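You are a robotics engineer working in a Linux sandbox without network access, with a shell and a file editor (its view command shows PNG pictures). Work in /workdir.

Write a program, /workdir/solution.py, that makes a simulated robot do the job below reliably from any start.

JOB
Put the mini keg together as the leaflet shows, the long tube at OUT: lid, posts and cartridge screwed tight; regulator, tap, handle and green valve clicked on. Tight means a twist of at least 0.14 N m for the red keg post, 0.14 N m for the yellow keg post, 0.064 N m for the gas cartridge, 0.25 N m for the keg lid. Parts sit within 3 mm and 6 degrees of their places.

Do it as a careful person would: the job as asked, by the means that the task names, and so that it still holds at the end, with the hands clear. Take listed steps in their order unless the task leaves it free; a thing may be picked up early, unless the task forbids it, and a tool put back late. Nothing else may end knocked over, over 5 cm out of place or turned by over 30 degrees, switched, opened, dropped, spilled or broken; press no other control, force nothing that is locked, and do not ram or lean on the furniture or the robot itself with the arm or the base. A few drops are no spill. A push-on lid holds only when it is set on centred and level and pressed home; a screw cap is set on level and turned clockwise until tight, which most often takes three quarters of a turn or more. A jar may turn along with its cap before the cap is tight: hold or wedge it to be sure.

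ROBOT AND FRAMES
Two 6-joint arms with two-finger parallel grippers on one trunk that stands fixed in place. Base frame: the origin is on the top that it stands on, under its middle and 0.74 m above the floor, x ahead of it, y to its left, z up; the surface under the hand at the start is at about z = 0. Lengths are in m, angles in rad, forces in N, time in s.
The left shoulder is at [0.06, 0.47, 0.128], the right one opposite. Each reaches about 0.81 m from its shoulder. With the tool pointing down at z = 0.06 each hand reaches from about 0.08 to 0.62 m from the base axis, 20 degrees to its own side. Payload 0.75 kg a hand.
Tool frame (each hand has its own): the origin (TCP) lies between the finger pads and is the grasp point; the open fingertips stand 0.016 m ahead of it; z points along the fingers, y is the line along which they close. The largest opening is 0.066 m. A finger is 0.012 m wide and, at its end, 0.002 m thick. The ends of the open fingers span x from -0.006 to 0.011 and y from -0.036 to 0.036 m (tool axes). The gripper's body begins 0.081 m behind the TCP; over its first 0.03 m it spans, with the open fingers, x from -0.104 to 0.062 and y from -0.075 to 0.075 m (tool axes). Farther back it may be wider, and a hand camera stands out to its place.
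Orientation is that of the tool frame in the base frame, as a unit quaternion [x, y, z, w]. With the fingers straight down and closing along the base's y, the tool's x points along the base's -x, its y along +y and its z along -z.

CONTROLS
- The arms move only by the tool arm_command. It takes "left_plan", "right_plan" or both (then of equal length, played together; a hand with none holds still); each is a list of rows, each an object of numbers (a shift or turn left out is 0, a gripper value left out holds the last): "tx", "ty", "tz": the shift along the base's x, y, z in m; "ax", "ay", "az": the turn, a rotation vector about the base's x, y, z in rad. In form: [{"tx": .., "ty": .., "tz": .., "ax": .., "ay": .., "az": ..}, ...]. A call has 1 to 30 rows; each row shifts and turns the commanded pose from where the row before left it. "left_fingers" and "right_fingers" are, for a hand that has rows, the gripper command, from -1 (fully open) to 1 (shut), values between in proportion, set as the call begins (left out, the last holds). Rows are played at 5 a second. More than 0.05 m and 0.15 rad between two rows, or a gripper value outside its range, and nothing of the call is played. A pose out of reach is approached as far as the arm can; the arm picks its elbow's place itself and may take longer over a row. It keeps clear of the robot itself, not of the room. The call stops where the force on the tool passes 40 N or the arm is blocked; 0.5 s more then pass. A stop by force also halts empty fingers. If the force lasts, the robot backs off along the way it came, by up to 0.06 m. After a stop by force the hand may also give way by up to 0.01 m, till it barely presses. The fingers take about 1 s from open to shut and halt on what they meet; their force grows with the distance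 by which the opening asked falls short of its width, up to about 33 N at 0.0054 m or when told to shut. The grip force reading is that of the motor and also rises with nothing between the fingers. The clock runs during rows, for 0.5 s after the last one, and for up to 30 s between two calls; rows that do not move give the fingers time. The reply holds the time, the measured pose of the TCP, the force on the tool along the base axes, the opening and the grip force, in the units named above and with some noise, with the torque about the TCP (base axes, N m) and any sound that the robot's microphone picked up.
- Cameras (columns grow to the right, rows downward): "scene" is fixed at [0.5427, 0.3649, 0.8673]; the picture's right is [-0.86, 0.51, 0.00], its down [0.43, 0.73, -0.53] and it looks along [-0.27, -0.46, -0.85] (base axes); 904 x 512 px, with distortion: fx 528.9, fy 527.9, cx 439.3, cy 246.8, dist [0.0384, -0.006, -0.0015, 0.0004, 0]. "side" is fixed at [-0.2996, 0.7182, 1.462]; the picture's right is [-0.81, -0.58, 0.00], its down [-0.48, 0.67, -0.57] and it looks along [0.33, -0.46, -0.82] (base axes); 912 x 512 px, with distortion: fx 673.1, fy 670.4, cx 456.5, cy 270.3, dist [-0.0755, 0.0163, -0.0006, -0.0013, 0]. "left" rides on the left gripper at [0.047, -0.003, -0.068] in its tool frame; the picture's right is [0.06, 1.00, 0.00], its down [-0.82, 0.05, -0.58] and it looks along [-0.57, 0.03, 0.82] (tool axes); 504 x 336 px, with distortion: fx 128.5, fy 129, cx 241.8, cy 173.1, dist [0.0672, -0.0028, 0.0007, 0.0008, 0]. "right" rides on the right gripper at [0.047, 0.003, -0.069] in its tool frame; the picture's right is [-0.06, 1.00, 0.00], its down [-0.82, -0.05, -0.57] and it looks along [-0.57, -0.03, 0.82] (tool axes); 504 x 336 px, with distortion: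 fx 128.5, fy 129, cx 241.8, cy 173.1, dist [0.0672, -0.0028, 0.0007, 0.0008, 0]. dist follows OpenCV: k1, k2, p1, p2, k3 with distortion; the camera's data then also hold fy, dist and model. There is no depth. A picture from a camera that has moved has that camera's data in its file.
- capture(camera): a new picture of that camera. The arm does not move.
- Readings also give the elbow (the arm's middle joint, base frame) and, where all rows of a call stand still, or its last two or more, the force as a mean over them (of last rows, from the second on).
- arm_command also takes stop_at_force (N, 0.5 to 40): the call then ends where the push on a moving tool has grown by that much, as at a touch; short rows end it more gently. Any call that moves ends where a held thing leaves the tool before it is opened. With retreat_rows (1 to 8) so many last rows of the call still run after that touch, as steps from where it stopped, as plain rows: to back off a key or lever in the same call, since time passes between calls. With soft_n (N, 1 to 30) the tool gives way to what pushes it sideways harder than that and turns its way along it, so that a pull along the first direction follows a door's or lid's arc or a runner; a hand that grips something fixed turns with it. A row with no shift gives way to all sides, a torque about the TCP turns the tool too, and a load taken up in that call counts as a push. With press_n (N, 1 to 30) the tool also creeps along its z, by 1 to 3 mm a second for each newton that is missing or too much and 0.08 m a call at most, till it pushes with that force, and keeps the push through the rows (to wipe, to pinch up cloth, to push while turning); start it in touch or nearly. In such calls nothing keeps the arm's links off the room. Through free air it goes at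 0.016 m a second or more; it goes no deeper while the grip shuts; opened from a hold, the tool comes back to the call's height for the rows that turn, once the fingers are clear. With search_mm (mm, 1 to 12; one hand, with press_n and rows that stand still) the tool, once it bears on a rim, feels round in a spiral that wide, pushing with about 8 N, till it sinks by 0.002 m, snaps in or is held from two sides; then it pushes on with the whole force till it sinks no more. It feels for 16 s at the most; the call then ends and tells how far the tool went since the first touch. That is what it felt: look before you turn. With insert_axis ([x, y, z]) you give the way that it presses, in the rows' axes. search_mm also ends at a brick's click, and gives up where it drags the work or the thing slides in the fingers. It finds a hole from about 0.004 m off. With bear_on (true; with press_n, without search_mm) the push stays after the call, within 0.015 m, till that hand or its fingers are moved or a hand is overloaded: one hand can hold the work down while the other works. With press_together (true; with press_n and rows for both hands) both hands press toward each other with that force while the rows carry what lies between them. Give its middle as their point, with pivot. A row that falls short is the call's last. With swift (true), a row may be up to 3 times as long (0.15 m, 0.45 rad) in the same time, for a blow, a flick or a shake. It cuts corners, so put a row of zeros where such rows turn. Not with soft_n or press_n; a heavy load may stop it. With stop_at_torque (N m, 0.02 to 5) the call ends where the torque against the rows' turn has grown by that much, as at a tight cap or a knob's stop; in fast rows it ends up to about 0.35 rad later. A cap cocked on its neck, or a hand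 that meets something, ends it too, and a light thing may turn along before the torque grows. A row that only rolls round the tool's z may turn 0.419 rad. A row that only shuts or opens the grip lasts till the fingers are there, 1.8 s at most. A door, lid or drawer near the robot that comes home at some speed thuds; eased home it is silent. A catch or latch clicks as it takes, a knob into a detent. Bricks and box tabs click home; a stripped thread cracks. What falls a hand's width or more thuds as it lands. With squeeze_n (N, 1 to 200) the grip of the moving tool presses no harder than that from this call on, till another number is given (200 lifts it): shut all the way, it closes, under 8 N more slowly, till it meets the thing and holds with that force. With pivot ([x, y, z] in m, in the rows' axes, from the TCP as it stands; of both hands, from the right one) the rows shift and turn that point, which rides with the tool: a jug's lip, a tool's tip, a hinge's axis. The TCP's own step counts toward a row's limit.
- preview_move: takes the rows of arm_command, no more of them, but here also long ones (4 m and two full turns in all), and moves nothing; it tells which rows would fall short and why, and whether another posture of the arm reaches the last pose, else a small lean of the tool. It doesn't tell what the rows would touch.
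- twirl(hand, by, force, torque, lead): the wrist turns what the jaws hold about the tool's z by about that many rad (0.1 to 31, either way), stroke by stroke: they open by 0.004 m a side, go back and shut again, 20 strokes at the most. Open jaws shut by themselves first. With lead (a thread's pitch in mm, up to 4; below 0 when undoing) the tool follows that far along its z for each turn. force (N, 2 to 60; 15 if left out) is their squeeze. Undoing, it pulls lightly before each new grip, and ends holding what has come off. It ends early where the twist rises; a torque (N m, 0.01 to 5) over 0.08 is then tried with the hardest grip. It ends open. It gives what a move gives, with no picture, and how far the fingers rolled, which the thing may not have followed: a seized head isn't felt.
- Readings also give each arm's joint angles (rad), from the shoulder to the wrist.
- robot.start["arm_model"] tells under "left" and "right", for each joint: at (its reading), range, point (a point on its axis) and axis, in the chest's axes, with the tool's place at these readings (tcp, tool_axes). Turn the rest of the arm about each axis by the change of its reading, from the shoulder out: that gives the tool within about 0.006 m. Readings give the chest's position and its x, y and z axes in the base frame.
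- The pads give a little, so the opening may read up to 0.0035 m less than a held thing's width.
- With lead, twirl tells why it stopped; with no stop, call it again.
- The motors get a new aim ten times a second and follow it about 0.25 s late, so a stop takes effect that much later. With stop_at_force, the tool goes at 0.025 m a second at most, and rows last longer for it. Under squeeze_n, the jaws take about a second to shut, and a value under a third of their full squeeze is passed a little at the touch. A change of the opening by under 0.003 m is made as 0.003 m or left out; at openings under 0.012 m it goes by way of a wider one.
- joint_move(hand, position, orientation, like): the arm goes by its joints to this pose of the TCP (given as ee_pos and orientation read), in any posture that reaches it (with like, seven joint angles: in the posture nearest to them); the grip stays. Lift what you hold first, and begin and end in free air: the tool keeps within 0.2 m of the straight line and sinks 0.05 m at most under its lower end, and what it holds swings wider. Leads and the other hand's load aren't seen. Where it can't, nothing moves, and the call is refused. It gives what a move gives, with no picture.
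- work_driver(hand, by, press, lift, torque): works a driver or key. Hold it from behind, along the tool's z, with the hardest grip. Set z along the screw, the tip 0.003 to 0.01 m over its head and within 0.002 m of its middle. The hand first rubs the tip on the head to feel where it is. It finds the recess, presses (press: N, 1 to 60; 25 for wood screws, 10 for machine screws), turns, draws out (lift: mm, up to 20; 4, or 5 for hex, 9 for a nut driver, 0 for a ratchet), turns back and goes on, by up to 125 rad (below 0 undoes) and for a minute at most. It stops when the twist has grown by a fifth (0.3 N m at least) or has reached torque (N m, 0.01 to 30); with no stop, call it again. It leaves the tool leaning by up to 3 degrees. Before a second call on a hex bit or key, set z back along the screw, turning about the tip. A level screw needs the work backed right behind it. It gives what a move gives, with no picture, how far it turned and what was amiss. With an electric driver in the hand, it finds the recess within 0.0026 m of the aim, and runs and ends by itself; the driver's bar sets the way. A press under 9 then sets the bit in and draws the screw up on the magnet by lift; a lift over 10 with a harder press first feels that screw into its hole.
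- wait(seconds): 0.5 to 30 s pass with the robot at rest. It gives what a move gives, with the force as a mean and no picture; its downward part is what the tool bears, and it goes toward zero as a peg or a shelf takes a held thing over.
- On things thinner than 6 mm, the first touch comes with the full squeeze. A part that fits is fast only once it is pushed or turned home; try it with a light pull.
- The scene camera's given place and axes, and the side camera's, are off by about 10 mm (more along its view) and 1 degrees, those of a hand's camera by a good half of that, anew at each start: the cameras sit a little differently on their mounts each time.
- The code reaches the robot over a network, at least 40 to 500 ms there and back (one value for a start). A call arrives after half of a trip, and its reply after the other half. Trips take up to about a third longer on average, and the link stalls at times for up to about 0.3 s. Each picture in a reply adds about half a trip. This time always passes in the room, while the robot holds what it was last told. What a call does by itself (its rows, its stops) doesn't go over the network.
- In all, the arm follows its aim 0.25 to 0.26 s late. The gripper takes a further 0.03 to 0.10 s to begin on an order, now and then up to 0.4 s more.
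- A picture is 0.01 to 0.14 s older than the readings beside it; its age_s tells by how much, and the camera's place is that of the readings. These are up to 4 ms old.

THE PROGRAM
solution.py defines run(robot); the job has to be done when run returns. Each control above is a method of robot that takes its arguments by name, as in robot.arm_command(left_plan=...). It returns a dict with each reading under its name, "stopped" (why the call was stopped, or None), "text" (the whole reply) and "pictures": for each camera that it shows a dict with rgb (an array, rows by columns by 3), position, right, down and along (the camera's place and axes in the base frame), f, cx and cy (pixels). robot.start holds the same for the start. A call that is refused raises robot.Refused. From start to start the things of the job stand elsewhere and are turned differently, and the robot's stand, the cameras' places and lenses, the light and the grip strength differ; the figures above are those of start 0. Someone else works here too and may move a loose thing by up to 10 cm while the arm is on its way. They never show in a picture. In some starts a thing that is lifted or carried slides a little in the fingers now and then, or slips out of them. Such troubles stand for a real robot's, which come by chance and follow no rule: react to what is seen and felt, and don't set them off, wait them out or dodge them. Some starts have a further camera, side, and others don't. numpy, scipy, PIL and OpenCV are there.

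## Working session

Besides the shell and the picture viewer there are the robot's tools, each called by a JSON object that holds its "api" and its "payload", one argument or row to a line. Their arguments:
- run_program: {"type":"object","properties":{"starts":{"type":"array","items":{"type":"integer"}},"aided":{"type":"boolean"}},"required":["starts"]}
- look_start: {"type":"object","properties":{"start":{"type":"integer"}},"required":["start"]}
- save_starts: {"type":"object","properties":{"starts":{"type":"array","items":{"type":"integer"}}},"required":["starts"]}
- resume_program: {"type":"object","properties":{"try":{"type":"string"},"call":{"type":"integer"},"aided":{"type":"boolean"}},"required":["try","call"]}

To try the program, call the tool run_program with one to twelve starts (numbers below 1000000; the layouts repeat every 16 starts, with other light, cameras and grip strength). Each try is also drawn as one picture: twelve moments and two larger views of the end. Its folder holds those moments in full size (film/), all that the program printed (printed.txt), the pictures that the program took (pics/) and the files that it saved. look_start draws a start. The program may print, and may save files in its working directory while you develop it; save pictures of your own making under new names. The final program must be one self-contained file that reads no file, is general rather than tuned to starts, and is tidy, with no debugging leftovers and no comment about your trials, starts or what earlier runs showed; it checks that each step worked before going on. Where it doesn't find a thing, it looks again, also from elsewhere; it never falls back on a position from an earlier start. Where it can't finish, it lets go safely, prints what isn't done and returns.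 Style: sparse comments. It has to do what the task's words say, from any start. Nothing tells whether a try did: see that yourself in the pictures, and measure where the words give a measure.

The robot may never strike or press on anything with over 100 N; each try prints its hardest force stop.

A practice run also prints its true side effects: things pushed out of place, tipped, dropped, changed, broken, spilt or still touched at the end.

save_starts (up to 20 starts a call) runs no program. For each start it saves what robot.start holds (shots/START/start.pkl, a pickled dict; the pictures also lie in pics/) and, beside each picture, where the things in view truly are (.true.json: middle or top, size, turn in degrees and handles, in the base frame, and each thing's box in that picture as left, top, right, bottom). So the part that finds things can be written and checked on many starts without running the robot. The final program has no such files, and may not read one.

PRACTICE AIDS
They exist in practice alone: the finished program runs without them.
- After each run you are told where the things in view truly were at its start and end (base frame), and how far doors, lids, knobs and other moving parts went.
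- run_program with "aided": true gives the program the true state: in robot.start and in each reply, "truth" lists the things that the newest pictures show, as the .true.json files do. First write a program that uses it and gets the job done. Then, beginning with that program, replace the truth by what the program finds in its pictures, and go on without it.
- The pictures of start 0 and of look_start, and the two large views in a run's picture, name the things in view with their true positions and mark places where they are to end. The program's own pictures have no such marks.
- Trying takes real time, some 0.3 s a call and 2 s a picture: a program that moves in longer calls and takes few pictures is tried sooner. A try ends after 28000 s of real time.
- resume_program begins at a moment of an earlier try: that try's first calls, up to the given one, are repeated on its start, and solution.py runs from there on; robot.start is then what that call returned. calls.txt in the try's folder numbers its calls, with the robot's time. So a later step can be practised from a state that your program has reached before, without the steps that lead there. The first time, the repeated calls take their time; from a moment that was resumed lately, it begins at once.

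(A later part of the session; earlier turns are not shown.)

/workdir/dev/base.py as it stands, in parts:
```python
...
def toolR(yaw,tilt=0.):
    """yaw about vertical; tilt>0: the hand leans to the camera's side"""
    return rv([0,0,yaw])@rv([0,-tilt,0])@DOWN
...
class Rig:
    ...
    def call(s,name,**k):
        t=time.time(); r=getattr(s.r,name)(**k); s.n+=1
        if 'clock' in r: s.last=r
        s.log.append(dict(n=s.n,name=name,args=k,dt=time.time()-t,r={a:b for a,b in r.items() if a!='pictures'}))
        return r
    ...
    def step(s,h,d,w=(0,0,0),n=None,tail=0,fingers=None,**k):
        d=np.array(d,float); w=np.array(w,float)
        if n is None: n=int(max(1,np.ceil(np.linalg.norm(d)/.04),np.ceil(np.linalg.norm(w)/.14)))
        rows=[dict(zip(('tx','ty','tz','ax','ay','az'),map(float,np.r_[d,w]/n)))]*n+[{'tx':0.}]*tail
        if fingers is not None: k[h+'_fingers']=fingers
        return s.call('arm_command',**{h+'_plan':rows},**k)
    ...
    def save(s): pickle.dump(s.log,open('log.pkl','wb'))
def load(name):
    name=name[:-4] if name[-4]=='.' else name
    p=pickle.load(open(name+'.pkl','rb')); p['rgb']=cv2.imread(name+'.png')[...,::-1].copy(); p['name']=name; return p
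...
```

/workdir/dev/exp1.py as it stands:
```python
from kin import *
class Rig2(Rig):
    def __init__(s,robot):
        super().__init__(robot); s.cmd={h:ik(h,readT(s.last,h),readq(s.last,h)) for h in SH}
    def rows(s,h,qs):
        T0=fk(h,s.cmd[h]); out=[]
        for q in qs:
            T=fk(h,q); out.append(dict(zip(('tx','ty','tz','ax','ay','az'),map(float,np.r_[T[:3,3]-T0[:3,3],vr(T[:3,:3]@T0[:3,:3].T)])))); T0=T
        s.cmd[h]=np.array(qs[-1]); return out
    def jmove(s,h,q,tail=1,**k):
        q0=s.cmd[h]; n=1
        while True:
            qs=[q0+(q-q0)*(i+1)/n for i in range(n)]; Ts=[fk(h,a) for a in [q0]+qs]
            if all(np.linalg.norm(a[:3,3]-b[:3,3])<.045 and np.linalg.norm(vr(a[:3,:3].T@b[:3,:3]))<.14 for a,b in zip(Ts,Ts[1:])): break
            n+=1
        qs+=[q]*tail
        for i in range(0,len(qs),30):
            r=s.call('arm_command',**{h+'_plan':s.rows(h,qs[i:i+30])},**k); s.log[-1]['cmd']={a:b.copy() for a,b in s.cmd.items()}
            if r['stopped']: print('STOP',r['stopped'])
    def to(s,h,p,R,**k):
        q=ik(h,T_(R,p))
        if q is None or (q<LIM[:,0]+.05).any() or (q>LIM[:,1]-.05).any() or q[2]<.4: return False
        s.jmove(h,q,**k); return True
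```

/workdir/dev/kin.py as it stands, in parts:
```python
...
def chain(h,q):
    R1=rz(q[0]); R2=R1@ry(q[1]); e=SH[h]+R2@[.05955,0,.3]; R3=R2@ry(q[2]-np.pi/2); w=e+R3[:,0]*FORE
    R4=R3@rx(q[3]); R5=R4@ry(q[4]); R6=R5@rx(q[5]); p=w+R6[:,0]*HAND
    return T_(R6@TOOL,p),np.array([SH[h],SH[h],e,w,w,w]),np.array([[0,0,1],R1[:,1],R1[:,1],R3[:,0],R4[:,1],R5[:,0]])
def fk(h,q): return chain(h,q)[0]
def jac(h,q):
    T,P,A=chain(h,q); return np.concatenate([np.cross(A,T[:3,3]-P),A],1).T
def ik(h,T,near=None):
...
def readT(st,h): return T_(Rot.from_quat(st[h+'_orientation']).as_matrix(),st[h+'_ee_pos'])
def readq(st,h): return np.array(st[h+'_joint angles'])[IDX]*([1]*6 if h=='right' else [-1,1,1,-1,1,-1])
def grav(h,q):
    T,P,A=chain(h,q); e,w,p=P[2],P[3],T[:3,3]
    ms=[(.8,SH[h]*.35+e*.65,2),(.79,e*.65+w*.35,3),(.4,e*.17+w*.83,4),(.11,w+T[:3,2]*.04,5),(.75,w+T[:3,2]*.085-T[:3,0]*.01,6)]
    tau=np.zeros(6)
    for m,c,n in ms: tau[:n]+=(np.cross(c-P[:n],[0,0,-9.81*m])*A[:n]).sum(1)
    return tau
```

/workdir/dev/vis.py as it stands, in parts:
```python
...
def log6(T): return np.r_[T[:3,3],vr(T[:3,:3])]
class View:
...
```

```bash
cd /workdir && cat > tmp/e.py <<'E'
import sys,glob; sys.path.insert(0,'dev')
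from kin import *
for run in ('runs/006_start0','runs/006_start8'):
  L=pickle.load(open(run+'/log.pkl','rb'))
  for h in ('right','left'):
    rows=[]; prev=None; pq=None
    for l in L:
        if l['name']=='arm_command' and h+'_plan' in l['args'] and 'cmd' in l:
            c=l['cmd'][h]; q=ik(h,readT(l['r'],h),readq(l['r'],h))
            if prev is not None: rows.append((c,q-pq,grav(h,q),c-prev,q))
            prev=c; pq=q
    C,D,G,DC,Q=map(np.array,zip(*rows)); print(run,h,len(C))
    ok=(abs(D)>.003)&(np.sign(D)==np.sign(DC))
    def E(x):
        out=[]
        for c,q in zip(C,Q):
            T=fk(h,c); T=T_(T[:3,:3]@rv(x[3:6]),T[:3,3]+x[:3]); a=ik(h,T,q); out.append(a-q if a is not None else 0*q)
        return np.array(out)
    def res(x): return (E(x)-np.sign(D)*(x[6:12]+np.r_[0,x[15:17],0,0,0]*G)-np.r_[0,x[12:14],0,x[14],0]*G)
    r=least_squares(lambda x:res(x)[ok]*1e3,np.zeros(17),loss='soft_l1',x_scale=1e-3); x=r.x; R=res(x)*1e3
    print(' off',(x[:6]*1e3).round(1),'band',(x[6:12]*1e3).round(1),'sag',(x[12:15]*1e3).round(2),'band/g',(x[15:]*1e3).round(2))
    print(' rms',[R[ok[:,j],j].std().round(2) for j in range(6)])
    if h=='right' and run[-1]=='8':
        for i in range(2,69,1): print(i,(DC[i]*1e3).round(0),(D[i]*1e3).round(1),(E(x)[i]*1e3).round(1))
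E
python tmp/e.py
```

```text
runs/006_start0 right 69
 off [ -0.    0.1   5.8  -9.8 -11.2   1.6] band [  2.5   8.9 -78.5   3.2   3.3   3.1] sag [-2.51 -2.34  5.47] band/g [ 0.51 19.08]
 rms [np.float64(8.83), np.float64(4.36), np.float64(4.27), np.float64(4.3), np.float64(3.91), np.float64(6.62)]
runs/006_start0 left 73
 off [-1.2  2.1 10.7 18.3 -9.3  0.9] band [   1.2   -0.6 -261.     1.4    2.1    2.3] sag [-2.73 -0.99 -3.02] band/g [ 1.52 58.63]
 rms [np.float64(1.61), np.float64(4.38), np.float64(6.71), np.float64(2.88), np.float64(5.27), np.float64(2.97)]
runs/006_start8 right 69
 off [ -0.8  -0.1   4.5  -8.4 -12.3   0.3] band [ 1.6 -4.4 49.8  3.7  3.9  3.4] sag [-1.91 -2.85 -1.42] band/g [ 2.18 -9.78]
 rms [np.float64(7.04), np.float64(3.16), np.float64(3.66), np.float64(4.73), np.float64(3.32), np.float64(4.52)]
2 [ 10.   9.  -8. -19.  -9.   1.] [  8.6   3.5   0.8 -14.3 -12.1   4.6] [  1.5   0.8 -15.8  -5.3  -1.1   0.5]
3 [-19.  -2. -15. -11.  -8.  -6.] [-16.3   1.9 -15.1 -12.1  -4.5  -5. ] [ -0.9  -3.1 -15.7  -4.1  -4.9  -1. ]
4 [ 3. 10. -2. 20. -9.  7.] [ 1.6 11.1 -4.9 13.2 -4.1  2.1] [  0.9  -3.8 -12.2   2.9 -10.4   4.4]
5 [  7.   1.  -9. -14.   0.   4.] [ 5.   0.7 -6.2 -4.2 -5.7  6.1] [  3.1  -3.4 -14.9  -6.8  -4.8   2.6]
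6 [-8. -2. -2.  8.  3.  7.] [-1.4  1.  -2.4  0.6 -0.3  4.5] [ -3.5  -6.5 -14.6   0.5  -1.1   5.4]
7 [-5. -1.  9. 22. -3. 15.] [-4.5  0.6 -1.  17.2  0.6 18.8] [-4.1 -8.4 -4.3  5.4 -4.8  1.8]
8 [11.  8.  3. -5. 22.  0.] [ 4.  -0.8  9.3  1.8 13.   3.7] [  2.6  -0.  -10.3  -1.    4.2  -2.1]
9 [ 14.  13.   4. -18.  -0.   0.] [ 13.3  15.5   0.2 -12.    7.2  -1.1] [ 3.6 -2.6 -5.8 -6.9 -3.1 -1.3]
10 [-10.   0.   5.  10. -18. -13.] [-3.4  3.9 -1.8  0.1 -7.9 -5.5] [ -3.3  -6.5   1.3   3.5 -13.2  -8.9]
11 [ -3. -12.  21.  -7.   5.  -5.] [ -3.1  -1.3  27.8  -1.   -7.  -12.5] [ -3.8 -17.   -5.7  -2.7  -1.1  -1.8]
12 [ 13.  12.   8. -24.   1.  14.] [  6.   -0.1   9.1 -24.4   1.6   9.9] [ 2.9 -5.3 -7.  -2.4 -1.8  1.9]
13 [  8.  -6.  13.   0. -10.   5.] [11.8 -0.3  9.4 -4.  -7.2  7.2] [ -0.8 -11.2  -3.8   1.5  -4.3  -0.4]
14 [  0.   6.   0.   0.   0. -22.] [ -0.2   0.1   3.5  -0.1  -4.8 -12.1] [ -0.4  -5.3  -7.1   2.    0.3 -10.5]
15 [-10.   0.   0.  19.   0.  22.] [-10.6   0.3  -1.4  21.4   4.    4.6] [ 0.2 -5.5 -5.8 -0.5 -3.6  7.2]
16 [ -2.   0.  -5. -11.   4.   0.] [-3.2 -0.1  0.4 -9.5 -1.3  4. ] [  1.   -5.5 -11.4  -2.    1.5   3.1]
17 [  1.  -6. -16.  -8.   8.   0.] [ 1.2 -0.5 -9.5 -5.5  6.8  0.7] [  1.  -10.5 -18.3  -4.9   2.2   2.2]
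18 [ -1. -11.  10.   0. -11.   0.] [-0.8  0.1  0.2  0.  -7.7 -0.8] [  0.5 -21.4  -8.1  -5.   -0.7   3.1]
19 [-18.   4.  -7.   2.  -1.   0.] [-14.5  -0.1  -0.6  -4.2   1.8   3.1] [ -3.  -17.4 -14.4   0.8  -3.2   0. ]
20 [ 6. -8. 17. 11. 13.  0.] [ 2.8 -1.3 10.4  6.6  2.7  0.9] [ -0.2 -23.8  -7.8   5.2   6.9  -0.8]
21 [  6.   8.   1. -13.  -2. -15.] [  3.7   0.4   1.9  -3.7   1.2 -15.4] [  2.3 -15.9  -8.7  -3.4   3.5  -1.2]
22 [-11.   3.  -7.   0. -11.   5.] [-9.  -0.1 -0.  -0.2 -8.4 -2.8] [ -0.1 -13.1 -15.5  -3.4   1.1   7.1]
23 [ 3.  9. -0. 16. 21. 10.] [ 1.1 -1.4  1.5 10.5 18.  17.8] [  1.7  -2.6 -17.2   1.7   4.3  -0.6]
24 [-19.   0.   4.   6.   6.   0.] [-12.3   1.   -1.1   1.8   7.1  -0.8] [ -4.9  -3.7 -11.9   6.3   2.9   0.3]
25 [  3.  -4. -23.  -2. -12.   0.] [ -1.7  -0.2 -15.4   6.9  -4.5  -2. ] [ -0.7  -6.7 -19.5  -2.4  -4.9   2.4]
26 [ -2.   1. -10.  -8.  -0. -30.] [ -0.2   0.6 -13.4  -8.1   0.3 -24.1] [ -3.1  -6.5 -16.2  -1.4  -5.6  -3.7]
27 [  2.  -1. -14. -13.   8.  -6.] [-1.2 -0.4 -9.2 -6.7 -0.7 -7.5] [  0.4  -7.  -21.3  -7.3   2.7  -2.5]
28 [ -4.  -2.  22.   0.   1. -30.] [ -0.7   0.1   6.4  -6.9   0.4 -24.8] [-3.3 -9.8 -5.7  0.3  3.6 -7.9]
29 [13.  6. 13.  1. 14.  7.] [ 7.1  0.9  8.   1.7 16.8 -7.5] [ 2.8 -4.8 -0.8 -0.6  0.7  7.1]
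30 [  5.  -2. -18.  15. -29.  -5.] [  5.1  -0.1  -3.8  14.1 -22.8  -1.1] [  2.7  -5.9 -14.7   0.4  -5.9   3.7]
31 [ -2. -10.   7.  -3.  -7.  10.] [ 0.9 -0.5  0.7  0.2 -9.2  6.8] [  0.2 -15.7  -8.2  -3.   -3.1   7.5]
32 [ -4.  12.   4.  -7.  -2. -18.] [-2.   0.9 -0.9 -7.1 -6.  -7.9] [-1.7 -4.9 -2.7 -2.6  1.2 -2.6]
33 [ 9. -1. -3. 25.  0.  0.] [ 6.8 -0.1  0.7 19.3  0.6 -3.3] [ 0.2 -5.3 -6.9  2.6  0.6  1.1]
34 [-4.  1. -8. -9.  0. 15.] [-2.7  0.   0.5 -2.  -3.1 12.3] [ -0.8  -4.6 -15.4  -4.8   3.7   3.5]
35 [  6.  -5.   2. -19.   0.  28.] [  2.5  -0.3  -0.2 -19.4   0.5  24.8] [  3.3  -8.9 -13.4  -5.2   3.4   6.5]
36 [ 1.  5. -9.  9.  0. 11.] [ 1.4  0.8 -4.4  5.3  0.9  9.7] [  3.1  -4.9 -18.4  -2.1   2.5   8.3]
37 [ -0.  -6. -10.  46.   0. -40.] [  4.   -0.8 -10.8  40.6  -1.  -27.1] [ -1.1  -9.7 -18.2   3.8   3.1  -4.9]
38 [-5.  6. -6. 13. 15. -3.] [-2.9  1.3 -4.4 15.1 12.5 -5.3] [ -3.3  -5.4 -19.7   2.    5.6  -2.7]
39 [ -4. -10.  -8. -22.  18.  32.] [ -4.1  -0.7  -8.  -16.3  19.5  25.4] [ -2.8 -14.5 -20.5  -4.2   4.6   3.8]
40 [-10. -12.  -5. -14. -33. -23.] [-10.3  -0.4 -11.3 -14.7 -22.8 -14.5] [ -2.8 -25.6 -13.9  -3.8  -6.   -4.8]
41 [10. -3. 10. -7. 26.  4.] [ 7.  -4.2  5.2 -9.4 10.8 -0.2] [  0.6 -25.   -9.   -1.6   9.9  -0.8]
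42 [ -3.  25.  -4. -18.   3.  -1.] [  0.4   3.3  -2.3 -16.   10.6   1. ] [ -2.9  -3.3 -10.   -3.7   2.2  -2.9]
43 [  9.  -9.  10.  13. -10.   3.] [ 6.3  0.3  0.6  0.9 -1.3  6.1] [ -0.7 -12.8  -1.2   8.   -6.5  -5.4]
44 [ -7.   9.  -8.  -7. -16.  -7.] [ -2.6  -1.    2.7  -0.3 -14.7  -2.4] [ -4.8  -2.6 -12.    1.6  -8.1 -10. ]
45 [ -0.   0.  -7.  -3.  -3. -17.] [ -3.6  -0.1  -0.1  -0.9 -11.  -21.7] [ -1.4  -2.4 -19.2  -0.1  -0.7  -5.2]
46 [ -238.   166.   -16.   793.  -225. -1098.] [ -243.8   165.5   -11.    800.4  -223.6 -1111.7] [  0.5  -1.3 -20.   11.5  -3.4  -3.5]
47 [  31.   27.  -92. -208.  175.  -67.] [  26.4   29.6  -93.  -192.3  170.1  -67.9] [  3.4  -3.8 -20.7  -3.8   3.8  -2.1]
48 [  66. -425.  552. -299. -406. 2098.] [  78.8 -404.6  524.1 -346.5 -386.4 2130. ] [  3.9 -21.6  -5.8  -6.5  -3.6  12.4]
49 [  285.   392.  -634.  -362.   492. -2089.] [  273.4   368.6  -607.5  -312.2   473.5 -2124.1] [  1.3   1.1 -26.4  -4.5   7.6  -2.6]
50 [-225. -137.  317.  698. -249. -520.] [-225.6 -106.7  296.1  696.1 -230.5 -524.7] [  1.8 -27.4  -5.    0.5  -5.    1.1]
51 [  55. -120.  217. -489. -355. -930.] [ 102.2 -122.5  201.4 -451.6 -326.1 -912.5] [-45.9 -20.9  -4.9 -32.2  -9.8 -26.7]
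52 [ -94.  186. -442.   74.  654. 1881.] [-135.4  158.4 -405.2   23.8  605.7 1869.5] [ -1.   -2.  -20.8   2.6   2.    3. ]
53 [  238.    -0.   -38.  -326.   122. -1896.] [  234.6    16.7   -69.8  -315.4   157.  -1895.4] [  1.   -2.2 -18.9  -2.8   3.   -3.9]
54 [-115.  179. -216.  167.  147. 2642.] [-103.6  161.6 -187.1  141.1  113.7 2650. ] [ -3.7  -3.  -16.6   6.   -0.6   0.4]
55 [-198. -208.  363.  210. -227.  412.] [-198.3 -182.6  343.6  204.6 -215.3  417.6] [ -0.1 -26.9  -3.2   4.3  -6.2   3.1]
56 [   85.  -128.   249.   148.  -458. -2385.] [   72.1  -125.8   245.7   178.3  -445.1 -2407.3] [  0.5 -22.9  -6.5   5.7  -3.1  -2.9]
57 [  103.   -66.    -1.  -484.    90. -1440.] [  109.5   -57.3    -9.   -494.6   104.2 -1425.3] [  2.5 -23.9 -16.4  -2.7   4.6  -1.7]
58 [ 113.  269. -301. -349.  106. 3781.] [ 116.2  232.2 -267.3 -358.2   67.2 3783.5] [  1.1  -0.9 -20.5  -5.8   2.2   4.6]
59 [ -132.    45.  -121.   565.   298. -1757.] [ -137.3    44.2  -121.7   582.9   297.8 -1765.4] [ -2.4   2.2 -26.6   2.2  10.8  -2.3]
60 [-122.   49. -138. -110.  231. 1950.] [-113.    51.4 -139.7 -128.7  230.9 1958.9] [ -1.4  -2.2 -23.7  -5.    7.7   3.2]
61 [  283.   -59.   173.  -200.  -356. -2560.] [  270.    -32.7   143.8  -170.1  -331.6 -2576.8] [  0.4 -20.4  -9.   -4.6   1.4  -1.6]
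62 [-117. -151.   96.  203.   27. 1499.] [-108.3 -155.8  113.5  179.     5.4 1510.7] [ -3.3 -25.6  -8.    4.4  -0.4   0.3]
63 [   35.   118.  -173.    65.   230. -2027.] [   29.6   110.9  -187.7    75.9   260.6 -2019.7] [ -1.6  -2.3 -19.2   2.5   1.9 -10.1]
64 [-112.  -54.  170.  322. -413.   83.] [-113.8  -29.1  159.9  324.4 -405.4   63.7] [ -0.7 -30.7  -2.3   1.7  -9.4   6.7]
65 [ -19.   -5.    0. -320.  287. 3602.] [  -2.9  -24.4   22.3 -352.2  262.3 3626.8] [ -3.3 -16.9 -18.1   4.1   3.1   2.2]
66 [  233.    22.    -0.  -617.  -350. -2121.] [  217.6     2.9     4.   -571.7  -358.4 -2141.8] [  0.1  -2.9 -14.7  -7.2  -3.6  -8.2]
67 [ -244.    49.   -99.   946.   257. -1881.] [ -238.1    63.1  -114.5   921.4   282.2 -1863.8] [ -4.6  -2.2 -19.9   6.7   3.9  -6.4]
68 [-691. -846.  597. -404.  493. 2212.] [-693.2 -859.8  597.8 -398.8  466.2 2194.9] [-4.  -2.5 -8.  -0.8  6.2  6.3]
runs/006_start8 left 71
 off [-1.7  2.  10.6 18.6 -9.4  1.4] band [  1.5   6.9 -93.3   1.8   2.5   2.3] sag [-2.54 -1.23 -2.03] band/g [ 0.7  21.82]
 rms [np.float64(1.42), np.float64(3.52), np.float64(6.08), np.float64(3.19), np.float64(4.91), np.float64(3.15)]
```

```bash
cd /workdir && cat > tmp/e.py <<'E'
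import sys,glob; sys.path.insert(0,'dev')
from kin import *
def fused(st,h):
    q=readq(st,h); T,P,A=chain(h,q); J=jac(h,q)[:3]; r=np.array(st[h+'_ee_pos'])-T[:3,3]
    return q+J.T@np.linalg.solve(J@J.T+np.eye(3)*(.0001/.0005)**2,r)
for run in ('runs/006_start0','runs/006_start8'):
  L=pickle.load(open(run+'/log.pkl','rb'))
  for h in ('right','left'):
    rows=[]; prev=None; pq=None; N=[]
    for l in L:
        if l['name']=='arm_command' and h+'_plan' in l['args'] and 'cmd' in l:
            c=l['cmd'][h]; q=fused(l['r'],h); A=fk(h,readq(l['r'],h)); B=readT(l['r'],h); N.append(np.r_[B[:3,3]-A[:3,3],vr(B[:3,:3]@A[:3,:3].T)])
            if prev is not None: rows.append((c,q-pq,grav(h,q),c-prev,q))
            prev=c; pq=q
    C,D,G,DC,Q=map(np.array,zip(*rows)); print(run,h,len(C),'noise',(np.mean(N,0)*1e3).round(2),(np.std(N,0)*1e3).round(2))
    vs=[View(load(f)) for f in sorted(glob.glob(f'{run}/my/*_{h}_*.png'))]
    Xs=np.array([log6(inv(fk(h,fused(v.p['state'],h)))@v.T) for v in vs]); print(' X',(np.median(Xs,0)*1e3).round(2),(Xs[:15].std(0)*1e3).round(2),(Xs[15:].std(0)*1e3).round(2))
    ok=(abs(D)>.003)&(np.sign(D)==np.sign(DC))
    def E(x):
        out=[]
        for c,q in zip(C,Q):
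            T=fk(h,c); T=T_(T[:3,:3]@rv(x[3:6]),T[:3,3]+x[:3]); a=ik(h,T,q); out.append(a-q if a is not None else 0*q)
        return np.array(out)
    def res(x): return (E(x)-np.sign(D)*(x[6:12]+np.r_[0,x[15],0,0,0,0]*G)-np.r_[0,x[12:14],0,x[14],0]*G)
    r=least_squares(lambda x:res(x)[ok]*1e3,np.zeros(16),loss='soft_l1',x_scale=1e-3); x=r.x; R=res(x)*1e3
    print(' off',(x[:6]*1e3).round(1),'band',(x[6:12]*1e3).round(1),'sag',(x[12:15]*1e3).round(2),'band/g',(x[15:]*1e3).round(2))
    print(' mad',[float((1.48*np.median(abs(R[ok[:,j],j]))).round(2)) for j in range(6)])
    if h=='right' and run[-1]=='8':
        for i in range(18,69,1): print(i,(DC[i]*1e3).round(0),(D[i]*1e3).round(1),(E(x)[i]*1e3).round(1),G[i,1].round(1))
E
python tmp/e.py
```

```text
runs/006_start0 right 69 noise [ 0.05  0.08  0.01  0.3  -0.66 -0.71] [0.25 0.23 0.33 1.38 1.18 1.1 ]
 X [  47.92    3.03  -67.68 -468.83 -498.02 1574.91] [0.17 0.16 0.13 1.17 0.62 0.65] [0.74 0.67 0.26 1.05 1.07 0.89]
 off [  0.2   0.2   5.9  -9.8 -10.7   1.2] band [2.4 8.1 7.3 3.  3.2 3.3] sag [-2.48 -2.53  5.45] band/g [0.66]
 mad [1.69, 1.74, 5.21, 1.99, 4.06, 3.61]
runs/006_start0 left 73 noise [ 0.11  0.01  0.03 -0.24 -0.39  0.86] [0.34 0.21 0.42 1.32 1.21 0.95]
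 X [  47.37   -2.48  -68.97 -490.17 -461.42 1457.73] [0.18 0.15 0.15 0.52 0.59 0.9 ] [0.36 0.51 0.22 1.33 0.92 0.9 ]
 off [-1.1  1.8 10.4 18.7 -8.9  1.3] band [1.3 0.3 4.  1.4 2.9 2.3] sag [-2.61 -0.96 -4.68] band/g [1.4]
 mad [1.57, 4.46, 6.82, 3.19, 5.54, 2.32]
runs/006_start8 right 69 noise [-0.    0.06 -0.02  0.1  -0.27 -0.77] [0.26 0.23 0.31 1.07 1.09 1.06]
 X [  47.7     3.44  -67.43 -469.3  -498.46 1574.59] [0.14 0.14 0.15 0.47 0.46 0.67] [0.7  0.55 0.22 0.55 0.68 0.75]
 off [ -1.   -0.2   4.4  -8.2 -11.8  -0.9] band [ 1.7 -2.2  6.3  3.7  4.2  3.9] sag [-1.95 -2.6  -3.78] band/g [1.92]
 mad [2.08, 1.78, 1.94, 2.34, 2.86, 3.25]
18 [ -1. -11.  10.   0. -11.   0.] [-0.6  0.2 -0.1 -0.2 -7.2  0. ] [  0.4 -22.1  -6.4  -4.3  -1.7   1.7] 7.1
19 [-18.   4.  -7.   2.  -1.   0.] [-14.9  -1.    1.   -3.   -0.3   2. ] [ -2.7 -17.3 -14.3   0.3  -2.1  -0.3] 7.1
20 [ 6. -8. 17. 11. 13.  0.] [3.4 0.3 7.6 5.1 6.3 3. ] [ -0.4 -25.4  -5.1   6.1   4.5  -3.2] 7.1
21 [  6.   8.   1. -13.  -2. -15.] [  2.7  -0.1   2.9  -1.7  -0.1 -19. ] [  3.  -16.9  -6.9  -4.3   2.4   0. ] 7.1
22 [-11.   3.  -7.   0. -11.   5.] [-8.3 -0.2  0.2 -1.5 -8.8  0. ] [ -0.1 -14.1 -13.8  -3.    0.4   5.5] 7.1
23 [ 3.  9. -0. 16. 21. 10.] [ 0.4 -0.5  0.3 12.2 19.4 14. ] [  2.5  -4.5 -14.2   0.4   2.2   1.7] 7.1
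24 [-19.   0.   4.   6.   6.   0.] [-12.3   0.4  -0.4   1.9   6.5   2. ] [-4.2 -5.  -9.7  4.9  1.3 -0.3] 7.1
25 [  3.  -4. -23.  -2. -12.   0.] [ -0.1  -0.3 -15.1   3.   -5.   -2. ] [ -1.6  -8.  -17.5   0.1  -6.    1.8] 7.1
26 [ -2.   1. -10.  -8.  -0. -30.] [ -1.6   0.1 -12.6  -4.8  -0.4 -24. ] [ -2.5  -7.2 -15.   -2.2  -6.   -4.5] 7.1
27 [  2.  -1. -14. -13.   8.  -6.] [ -0.8   0.2 -10.3  -7.3   0.4  -7. ] [  0.6  -8.3 -19.1  -7.5   1.2  -3.7] 7.1
28 [ -4.  -2.  22.   0.   1. -30.] [ -1.6  -0.1   6.8  -4.8  -0.1 -28. ] [ -2.3 -10.9  -3.9  -2.    2.6  -5.9] 7.1
29 [13.  6. 13.  1. 14.  7.] [ 7.5  0.2  9.2  0.2 15.1 -4. ] [ 3.4 -5.1 -0.3 -1.5  1.5  5.6] 7.1
30 [  5.  -2. -18.  15. -29.  -5.] [  5.7   0.4  -4.8  12.3 -20.7  -2. ] [  2.7  -6.7 -13.2   1.4  -7.2   3.1] 7.1
31 [ -2. -10.   7.  -3.  -7.  10.] [-0.1 -0.2  0.2  2.9 -8.8  6. ] [  1.3 -16.8  -6.2  -4.7  -4.8   7.7] 7.1
32 [ -4.  12.   4.  -7.  -2. -18.] [-1.8  0.3 -0.  -7.3 -7.1 -9. ] [-0.9 -5.4 -1.6 -4.1  0.6 -1.3] 7.2
33 [ 9. -1. -3. 25.  0.  0.] [ 7.2  0.   0.5 18.1  0.4  0. ] [ 0.6 -5.8 -5.7  2.3  0.2 -1. ] 7.1
34 [-4.  1. -8. -9.  0. 15.] [-2.5  0.3 -0.  -2.2 -2.1 10. ] [ -0.6  -5.5 -13.7  -5.    2.3   3.7] 7.2
35 [  6.  -5.   2. -19.   0.  28.] [  2.2  -0.4  -0.1 -18.9   0.1  25. ] [  3.8  -9.8 -11.8  -5.9   2.5   6.5] 7.1
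36 [ 1.  5. -9.  9.  0. 11.] [ 2.   0.1 -3.3  3.4 -0.3 10. ] [  3.   -5.1 -18.   -0.8   2.7   8. ] 7.2
37 [ -0.  -6. -10.  46.   0. -40.] [  3.6  -0.1 -11.8  41.8   0.2 -28. ] [ -0.8 -10.4 -16.7   3.8   2.2  -4.3] 7.2
38 [-5.  6. -6. 13. 15. -3.] [-4.1  0.7 -3.8 18.  11.8 -5. ] [ -1.9  -5.7 -18.9  -0.9   5.4  -2.4] 7.2
39 [ -4. -10.  -8. -22.  18.  32.] [ -3.3  -0.4  -8.5 -18.1  19.5  26. ] [ -2.2 -15.1 -19.2  -5.2   4.3   3.5] 7.2
40 [-10. -12.  -5. -14. -33. -23.] [-10.6  -0.5 -11.1 -13.9 -22.5 -15. ] [ -1.8 -26.1 -12.8  -5.7  -6.5  -4.6] 7.2
41 [10. -3. 10. -7. 26.  4.] [  7.7  -3.2   3.6 -10.5  12.5   0. ] [  0.9 -26.6  -6.3  -2.3   7.7  -0.8] 7.2
42 [ -3.  25.  -4. -18.   3.  -1.] [ -0.2   1.9   0.1 -15.3   7.1   0. ] [-2.  -3.5 -9.7 -5.1  3.4 -1.9] 7.2
43 [  9.  -9.  10.  13. -10.   3.] [ 6.2  0.6  0.   1.7 -0.2  5. ] [  0.4 -13.2  -0.3   5.8  -6.3  -3.3] 7.2
44 [ -7.   9.  -8.  -7. -16.  -7.] [ -2.2  -0.5   2.   -1.7 -13.8  -2. ] [ -4.1  -3.5 -10.4   0.8  -8.7  -8.3] 7.2
45 [ -0.   0.  -7.  -3.  -3. -17.] [ -2.8   0.   -0.4  -2.3 -10.3 -19. ] [ -1.5  -3.5 -17.3   0.6  -2.   -6.1] 7.2
46 [ -238.   166.   -16.   793.  -225. -1098.] [ -244.1   165.1   -10.2   801.   -224.2 -1112. ] [  0.7  -2.  -18.9  11.   -4.1  -4.2] 8.3
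47 [  31.   27.  -92. -208.  175.  -67.] [  26.4   29.1  -92.3 -192.1  169.1  -70. ] [  3.7  -3.9 -20.1  -4.6   4.   -0.6] 8.5
48 [  66. -425.  552. -299. -406. 2098.] [  79.7 -404.1  523.1 -349.9 -385.2 2135. ] [  3.1 -22.4  -4.   -2.4  -5.2   7.7] 5.5
49 [  285.   392.  -634.  -362.   492. -2089.] [  273.2   368.7  -607.3  -310.9   473.2 -2126. ] [  1.2   0.4 -25.   -3.5   6.9  -3.6] 8.3
50 [-225. -137.  317.  698. -249. -520.] [-226.2 -106.9  296.8  697.9 -231.8 -527. ] [  2.1 -27.9  -4.3  -0.4  -4.7   2.2] 7.5
51 [  55. -120.  217. -489. -355. -930.] [ 102.3 -123.2  202.6 -451.9 -327.4 -911. ] [-45.4 -20.8  -5.  -33.6  -9.  -26. ] 6.5
52 [ -94.  186. -442.   74.  654. 1881.] [-135.5  159.7 -407.2   23.9  608.2 1867. ] [ -0.8  -2.9 -19.3   2.4   1.3   4.9] 7.8
53 [  238.    -0.   -38.  -326.   122. -1896.] [  234.3    15.5   -68.   -315.    154.8 -1895. ] [  1.8  -2.4 -18.3  -4.    3.4  -1.7] 7.8
54 [-115.  179. -216.  167.  147. 2642.] [-103.4  161.3 -186.6  140.9  113.2 2651. ] [ -3.6  -2.5 -17.2   6.    1.2   0.8] 8.9
55 [-198. -208.  363.  210. -227.  412.] [-198.9 -182.5  343.8  206.1 -215.9  417. ] [  0.5 -26.4  -4.    3.   -3.9   3.6] 7.5
56 [   85.  -128.   249.   148.  -458. -2385.] [   72.8  -124.9   244.    176.2  -443.  -2405. ] [  1.  -23.4  -5.8   5.   -2.9  -3.4] 6.8
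57 [  103.   -66.    -1.  -484.    90. -1440.] [  109.4   -57.6    -8.8  -494.2   103.9 -1426. ] [  3.  -24.5 -15.3  -3.3   4.3  -1.6] 6.3
58 [ 113.  269. -301. -349.  106. 3781.] [ 115.5  232.3 -268.  -355.9   67.8 3779. ] [  2.1  -1.2 -19.5  -7.9   2.5   8.5] 8.1
59 [ -132.    45.  -121.   565.   298. -1757.] [ -136.4    45.   -122.4   580.    299.1 -1759. ] [ -2.2   1.1 -24.7   2.2   9.5  -4.4] 8.3
60 [-122.   49. -138. -110.  231. 1950.] [-113.    50.1 -137.7 -128.4  228.2 1956. ] [ -1.7  -2.3 -23.3  -4.3   8.7   3.5] 8.5
61 [  283.   -59.   173.  -200.  -356. -2560.] [  270.    -32.4   143.3  -170.6  -331.1 -2574. ] [  0.8 -20.7  -8.4  -4.7   1.9  -3. ] 8.4
62 [-117. -151.   96.  203.   27. 1499.] [-107.9 -154.8  111.7  178.1    7.4 1508. ] [ -3.6 -26.6  -6.2   6.   -1.2   0.8] 7.5
63 [   35.   118.  -173.    65.   230. -2027.] [   29.2   110.4  -186.8    77.1   259.7 -2020. ] [ -1.2  -3.4 -17.2   2.3   0.8  -9. ] 8.1
64 [-112.  -54.  170.  322. -413.   83.] [-113.7  -30.3  161.8  324.7 -407.5   65. ] [ -0.5 -30.5  -2.5   1.1  -8.2   6.5] 8.0
65 [ -19.   -5.    0. -320.  287. 3602.] [  -3.   -23.5   20.9 -352.6  264.1 3627. ] [ -3.4 -17.5 -16.8   5.2   2.5   1. ] 7.6
66 [  233.    22.    -0.  -617.  -350. -2121.] [  217.7     3.5     3.2  -571.5  -357.6 -2142. ] [  0.4  -3.6 -13.4  -7.5  -3.7  -8. ] 8.0
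67 [ -244.    49.   -99.   946.   257. -1881.] [ -237.7    61.9  -113.1   920.2   280.4 -1864. ] [ -4.8  -2.4 -19.    7.9   3.9  -6.7] 8.2
68 [-691. -846.  597. -404.  493. 2212.] [-694.2 -857.5  595.7 -396.4  468.8 2196. ] [-4.1 -4.4 -6.4 -1.6  5.3  4.1] 1.8
runs/006_start8 left 71 noise [ 0.05 -0.04  0.1  -0.39 -0.36  0.98] [0.37 0.22 0.38 0.96 1.06 1.17]
 X [  47.06   -2.22  -69.06 -490.86 -461.88 1457.97] [0.12 0.09 0.2  0.46 0.78 0.54] [0.49 0.46 0.25 0.61 0.52 0.61]
 off [-1.8  2.1 10.7 18.8 -8.8  2.5] band [1.6 6.  6.  1.8 2.2 2.3] sag [-2.62 -1.06  0.25] band/g [0.8]
 mad [1.14, 2.02, 4.31, 3.01, 3.72, 2.74]
```

```bash
cd /workdir && cat > solution.py <<'E'
import sys; sys.path.insert(0,'/workdir/dev')
from exp1 import *
def run(robot):
    g=Rig2(robot)
    g.to('left',[.25,.4,.25],DOWN)
    h='right'
    g.to(h,[.3,-.15,.2],toolR(.9),tail=3)
    def one(tag,d,n=1,tail=0,w=(0,0,0)):
        g.step(h,d,w,n=n,tail=tail); g.log[-1]['tag']=tag
    for i in range(12): one('zero',[0,0,0])
    for i in range(4): g.call('wait',seconds=1); g.log[-1]['tag']='wait'
    for name,d in (('x+',[1,0,0]),('x-',[-1,0,0]),('z-',[0,0,-1]),('z+',[0,0,1])):
        for i in range(20): one(name,np.array(d)*.0007)
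    for i in range(6): one('zero5',[0,0,0],n=5)
    for k in range(4):
        one('dn',[0,0,-.03],n=6,tail=1); one('up',[0,0,.03],n=6,tail=1)
    g.save()
E
```

```text
(no output)
```

{"api": "run_program", "payload": {
  "starts": [0]
}}

```text
start 0: the program ran to its end; ended at 111 s after 112 calls; force stops 0; side effects: none; picture: runs/008_start0/film.png
truly, at the start (base frame, m): mini keg middle [0.326, -0.062, 0.063], turned -90.0 degrees; short dip tube middle [0.519, 0.19, 0.018], turned -118.0 degrees; long dip tube middle [0.419, 0.212, 0.057], turned -100.0 degrees; poppet valve middle [0.361, 0.274, 0.013], turned -21.0 degrees; poppet valve middle [0.138, 0.19, 0.013], turned 131.0 degrees; lid gasket middle [0.328, -0.399, 0.003], turned 13.0 degrees; keg lid middle [0.258, -0.274, 0.007], turned 99.0 degrees; relief valve middle [0.459, -0.069, 0.009], turned 28.0 degrees; red keg post middle [0.312, 0.104, 0.013], turned -96.0 degrees; yellow keg post middle [0.283, -0.195, 0.013], turned 162.0 degrees; gas regulator middle [0.173, 0.004, 0.014], turned 138.0 degrees; tap coupler middle [0.175, -0.092, 0.01], turned -13.0 degrees; tap handle middle [0.356, -0.291, 0.011], turned -148.0 degrees; gas cartridge middle [0.253, 0.101, 0.036], turned -80.0 degrees; cartridge block middle [0.253, 0.101, 0.015], turned -80.0 degrees; valve block middle [0.428, -0.2, 0.008], turned -90.0 degrees
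truly, at the end (base frame, m): mini keg middle [0.326, -0.062, 0.063], turned -90.0 degrees; short dip tube middle [0.519, 0.19, 0.018], turned -118.0 degrees; long dip tube middle [0.419, 0.212, 0.057], turned -100.0 degrees; poppet valve middle [0.361, 0.274, 0.013], turned -21.0 degrees; poppet valve middle [0.138, 0.19, 0.013], turned 131.0 degrees; lid gasket middle [0.328, -0.399, 0.003], turned 13.0 degrees; keg lid middle [0.258, -0.274, 0.007], turned 99.0 degrees; relief valve middle [0.459, -0.069, 0.009], turned 28.0 degrees; red keg post middle [0.312, 0.104, 0.013], turned -96.0 degrees; yellow keg post middle [0.283, -0.195, 0.013], turned 162.0 degrees; gas regulator middle [0.173, 0.004, 0.014], turned 138.0 degrees; tap coupler middle [0.175, -0.092, 0.01], turned -13.0 degrees; tap handle middle [0.356, -0.291, 0.011], turned -148.0 degrees; gas cartridge middle [0.253, 0.101, 0.036], turned -80.0 degrees; valve block middle [0.428, -0.2, 0.008], turned -90.0 degrees; white lead middle [0.329, 0.384, 0.003]
```

```bash
cd /workdir && cat > tmp/e.py <<'E'
import sys,glob; sys.path.insert(0,'dev')
from kin import *
L=[l for l in pickle.load(open('runs/008_start0/log.pkl','rb')) if 'tag' in l]
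h='right'; p0=np.array(L[0]['r'][h+'_ee_pos']); q0=readq(L[0]['r'],h); last=None
for l in L:
    if l['tag']!=last: print('\n'+l['tag'],end=': '); last=l['tag']
    print(' '.join(f'{a:.1f}' for a in (np.array(l['r'][h+'_ee_pos'])-p0)*1e3),'('+' '.join(f'{a:.0f}' for a in (readq(l['r'],h)-q0)*1e3)+')',end=' | ')
print(); print(L[0]['r']['text'])
E
python tmp/e.py
```

```text
zero: 0.0 0.0 0.0 (0 0 0 0 0 0) | 0.1 0.1 0.1 (0 0 0 0 0 0) | 0.1 0.2 0.2 (0 2 0 0 0 0) | 0.1 0.3 0.3 (2 2 -2 0 0 0) | 0.2 0.4 0.3 (2 2 -2 0 0 0) | 0.3 0.4 0.3 (2 2 -2 0 0 0) | 0.3 0.5 0.4 (2 2 -2 0 2 0) | 0.3 0.6 0.4 (2 2 -4 0 2 0) | 0.4 0.6 0.5 (2 2 -4 1 2 0) | 0.4 0.7 0.5 (2 2 -4 1 2 0) | 0.4 0.8 0.5 (2 2 -4 1 2 0) | 0.4 0.8 0.6 (2 2 -4 1 2 0) | 
wait: 0.4 0.9 0.6 (2 4 -6 1 2 0) | 0.4 1.1 0.8 (2 4 -6 1 2 0) | 0.4 1.2 0.8 (2 4 -6 1 2 0) | 0.4 1.3 0.8 (2 4 -6 1 2 0) | 
x+: 0.4 1.3 0.8 (2 4 -6 1 2 -1) | 0.0 0.8 1.0 (2 4 -7 1 5 -3) | 0.1 0.9 1.2 (2 4 -7 1 7 -3) | 0.6 1.2 1.9 (0 5 -11 1 9 -5) | 2.0 0.4 1.6 (-4 7 -12 1 9 -8) | 2.1 0.5 1.7 (-4 7 -12 1 9 -8) | 3.0 0.4 1.9 (-5 9 -16 1 10 -10) | 3.6 0.5 2.5 (-7 11 -19 1 12 -10) | 4.0 0.3 2.4 (-9 11 -21 1 14 -12) | 4.5 0.1 2.2 (-9 12 -21 1 14 -14) | 5.9 0.8 1.4 (-11 16 -25 1 14 -15) | 6.5 0.5 1.8 (-12 16 -26 1 14 -17) | 6.6 0.6 1.9 (-12 16 -26 1 14 -17) | 7.1 0.6 2.4 (-12 18 -30 1 16 -19) | 8.0 1.1 1.7 (-14 21 -33 1 16 -19) | 8.3 1.1 1.9 (-14 21 -33 1 16 -21) | 8.8 1.0 1.9 (-16 23 -35 1 16 -21) | 9.9 0.5 1.6 (-19 23 -35 1 16 -24) | 10.0 0.6 1.7 (-19 23 -35 1 16 -24) | 11.7 0.8 1.4 (-21 28 -40 1 16 -27) | 
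x-: 11.7 0.8 1.5 (-21 28 -40 1 16 -27) | 11.7 0.8 1.6 (-21 28 -42 1 16 -27) | 11.8 0.9 1.7 (-21 28 -42 1 16 -27) | 11.8 0.9 1.7 (-21 28 -42 1 17 -27) | 11.7 0.9 1.7 (-21 28 -42 1 17 -27) | 11.3 1.3 1.7 (-21 28 -42 1 17 -24) | 11.2 1.3 1.8 (-19 28 -42 1 17 -24) | 10.8 1.4 1.6 (-19 28 -42 1 17 -22) | 9.4 2.0 0.9 (-16 28 -39 1 17 -19) | 9.0 1.8 0.5 (-14 28 -37 1 17 -19) | 8.9 1.8 0.4 (-14 28 -37 1 17 -19) | 7.3 2.0 -1.0 (-12 28 -32 1 16 -15) | 7.0 1.9 -1.2 (-11 28 -32 1 16 -14) | 6.9 1.8 -1.2 (-11 26 -30 1 16 -14) | 5.4 2.0 -2.0 (-7 26 -28 1 16 -12) | 5.3 1.9 -2.0 (-7 26 -26 1 16 -10) | 5.2 1.9 -2.0 (-7 26 -26 1 16 -10) | 3.8 2.3 -2.0 (-4 25 -25 1 16 -8) | 3.3 2.1 -2.0 (-4 23 -23 1 16 -7) | 2.9 2.0 -2.1 (-2 23 -21 1 16 -7) | 
z-: 2.5 2.9 -2.2 (0 23 -21 1 12 -5) | 2.4 2.8 -2.2 (0 21 -21 1 12 -5) | 2.0 2.6 -3.9 (0 21 -14 1 7 -5) | 2.1 2.4 -4.5 (0 21 -12 1 5 -5) | 2.1 2.4 -4.5 (0 21 -11 1 3 -5) | 2.4 2.9 -4.7 (0 21 -11 1 0 -5) | 1.9 2.6 -6.8 (0 21 -4 1 -5 -5) | 1.9 2.5 -6.8 (0 19 -4 1 -5 -5) | 2.0 2.7 -6.9 (0 19 -2 1 -7 -5) | 1.8 2.3 -8.3 (0 19 3 1 -11 -5) | 1.8 2.4 -8.6 (0 19 5 1 -12 -5) | 1.8 2.3 -8.6 (0 19 5 1 -12 -5) | 1.7 2.4 -9.4 (0 19 8 1 -17 -5) | 1.7 2.3 -9.5 (0 19 8 1 -17 -5) | 1.4 2.2 -10.2 (0 18 10 1 -19 -5) | 1.4 2.2 -10.5 (0 18 12 1 -21 -5) | 1.4 2.3 -10.6 (0 18 14 1 -23 -5) | 1.6 2.6 -11.3 (0 18 15 1 -26 -5) | 1.6 2.7 -11.8 (0 18 17 1 -30 -5) | 2.0 2.8 -12.0 (0 18 19 1 -31 -5) | 
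z+: 1.4 2.0 -13.2 (0 18 22 1 -31 -5) | 1.3 2.0 -13.2 (0 18 22 1 -33 -5) | 1.3 1.9 -13.2 (0 18 22 1 -31 -5) | 1.2 1.9 -13.1 (0 16 22 1 -31 -5) | 0.7 1.5 -13.1 (0 16 22 1 -28 -5) | 0.3 1.0 -12.9 (0 16 22 1 -24 -5) | 0.3 1.1 -12.7 (0 16 22 1 -24 -5) | 0.1 0.9 -12.5 (2 16 22 1 -23 -5) | -0.3 0.6 -11.8 (2 16 21 1 -19 -5) | -0.4 0.4 -11.5 (2 16 19 1 -16 -5) | -0.2 0.7 -9.4 (2 16 12 1 -12 -3) | -0.2 0.8 -9.2 (2 16 12 1 -12 -3) | -0.3 0.5 -8.6 (2 14 10 1 -9 -3) | -0.4 0.4 -8.4 (2 14 10 1 -7 -3) | -0.3 0.5 -7.2 (2 14 7 1 -4 -3) | -0.3 0.5 -7.0 (2 14 7 1 -4 -3) | -0.2 0.6 -6.7 (2 14 5 1 -2 -3) | -0.3 0.4 -5.5 (2 14 1 1 2 -3) | -0.3 0.4 -5.0 (2 14 0 1 3 -3) | -0.2 0.5 -4.6 (2 14 -2 1 5 -3) | 
zero5: -0.1 0.7 -4.1 (2 12 -2 1 5 -3) | -0.2 0.8 -3.6 (2 12 -4 1 5 -3) | -0.1 0.9 -3.2 (2 12 -6 1 7 -3) | 0.2 0.9 -2.8 (2 12 -6 1 7 -3) | 0.3 1.0 -2.5 (2 12 -6 1 7 -3) | 0.3 1.1 -2.1 (2 12 -7 1 7 -3) | 
dn: 0.3 1.4 -25.5 (2 12 71 1 -86 -3) | 
up: -0.9 0.2 -4.2 (2 11 0 1 5 -3) | 
dn: 0.4 1.3 -24.4 (2 11 68 1 -82 -3) | 
up: -0.5 0.3 -3.0 (2 11 -4 1 9 -3) | 
dn: -0.1 1.2 -25.2 (2 11 71 1 -84 -3) | 
up: -0.8 0.0 -4.0 (2 11 0 1 7 -3) | 
dn: 0.4 1.6 -24.6 (2 11 70 1 -84 -3) | 
up: -0.8 0.2 -3.9 (2 11 0 1 5 -3) | 
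clock: 6.2
left_ee_pos: [0.2504, 0.3997, 0.2547]
left_orientation: [-0.001, 1.0, -0.007, -0.003]
left_wrist_force: [1.8, -1.1, 2.2]
left_mean force: [2.27, -0.84, 2.15]
left_torque: [0.07, 0.07, -0.02]
left_opening: 0.0659
left_grasp_force: 0.0
left_joint angles: [0.339, -0.511, 0.0, 1.963, 0.016, 1.691, 0.342]
left_elbow: [-0.0289, 0.502, 0.419]
right_ee_pos: [0.2994, -0.1522, 0.1966]
right_orientation: [-0.432, 0.902, 0.002, -0.005]
right_wrist_force: [-2.6, -3.5, -1.5]
right_mean force: [-3.17, -4.04, -2.24]
right_torque: [0.03, -0.09, -0.02]
right_opening: 0.0659
right_grasp_force: 0.1
right_joint angles: [0.92, 0.136, 0.0, 1.503, 0.009, 1.508, 0.024]
right_elbow: [0.1201, -0.3899, 0.4171]
right joints allow a turn about the tool's z of: [2.967, -2.967]
chest position: [0.0, 0.0002, 0.1279]
chest axes: [[1.0, 0.0, 0.0], [0.0, 1.0, 0.0], [0.0, 0.0, 1.0]]
```

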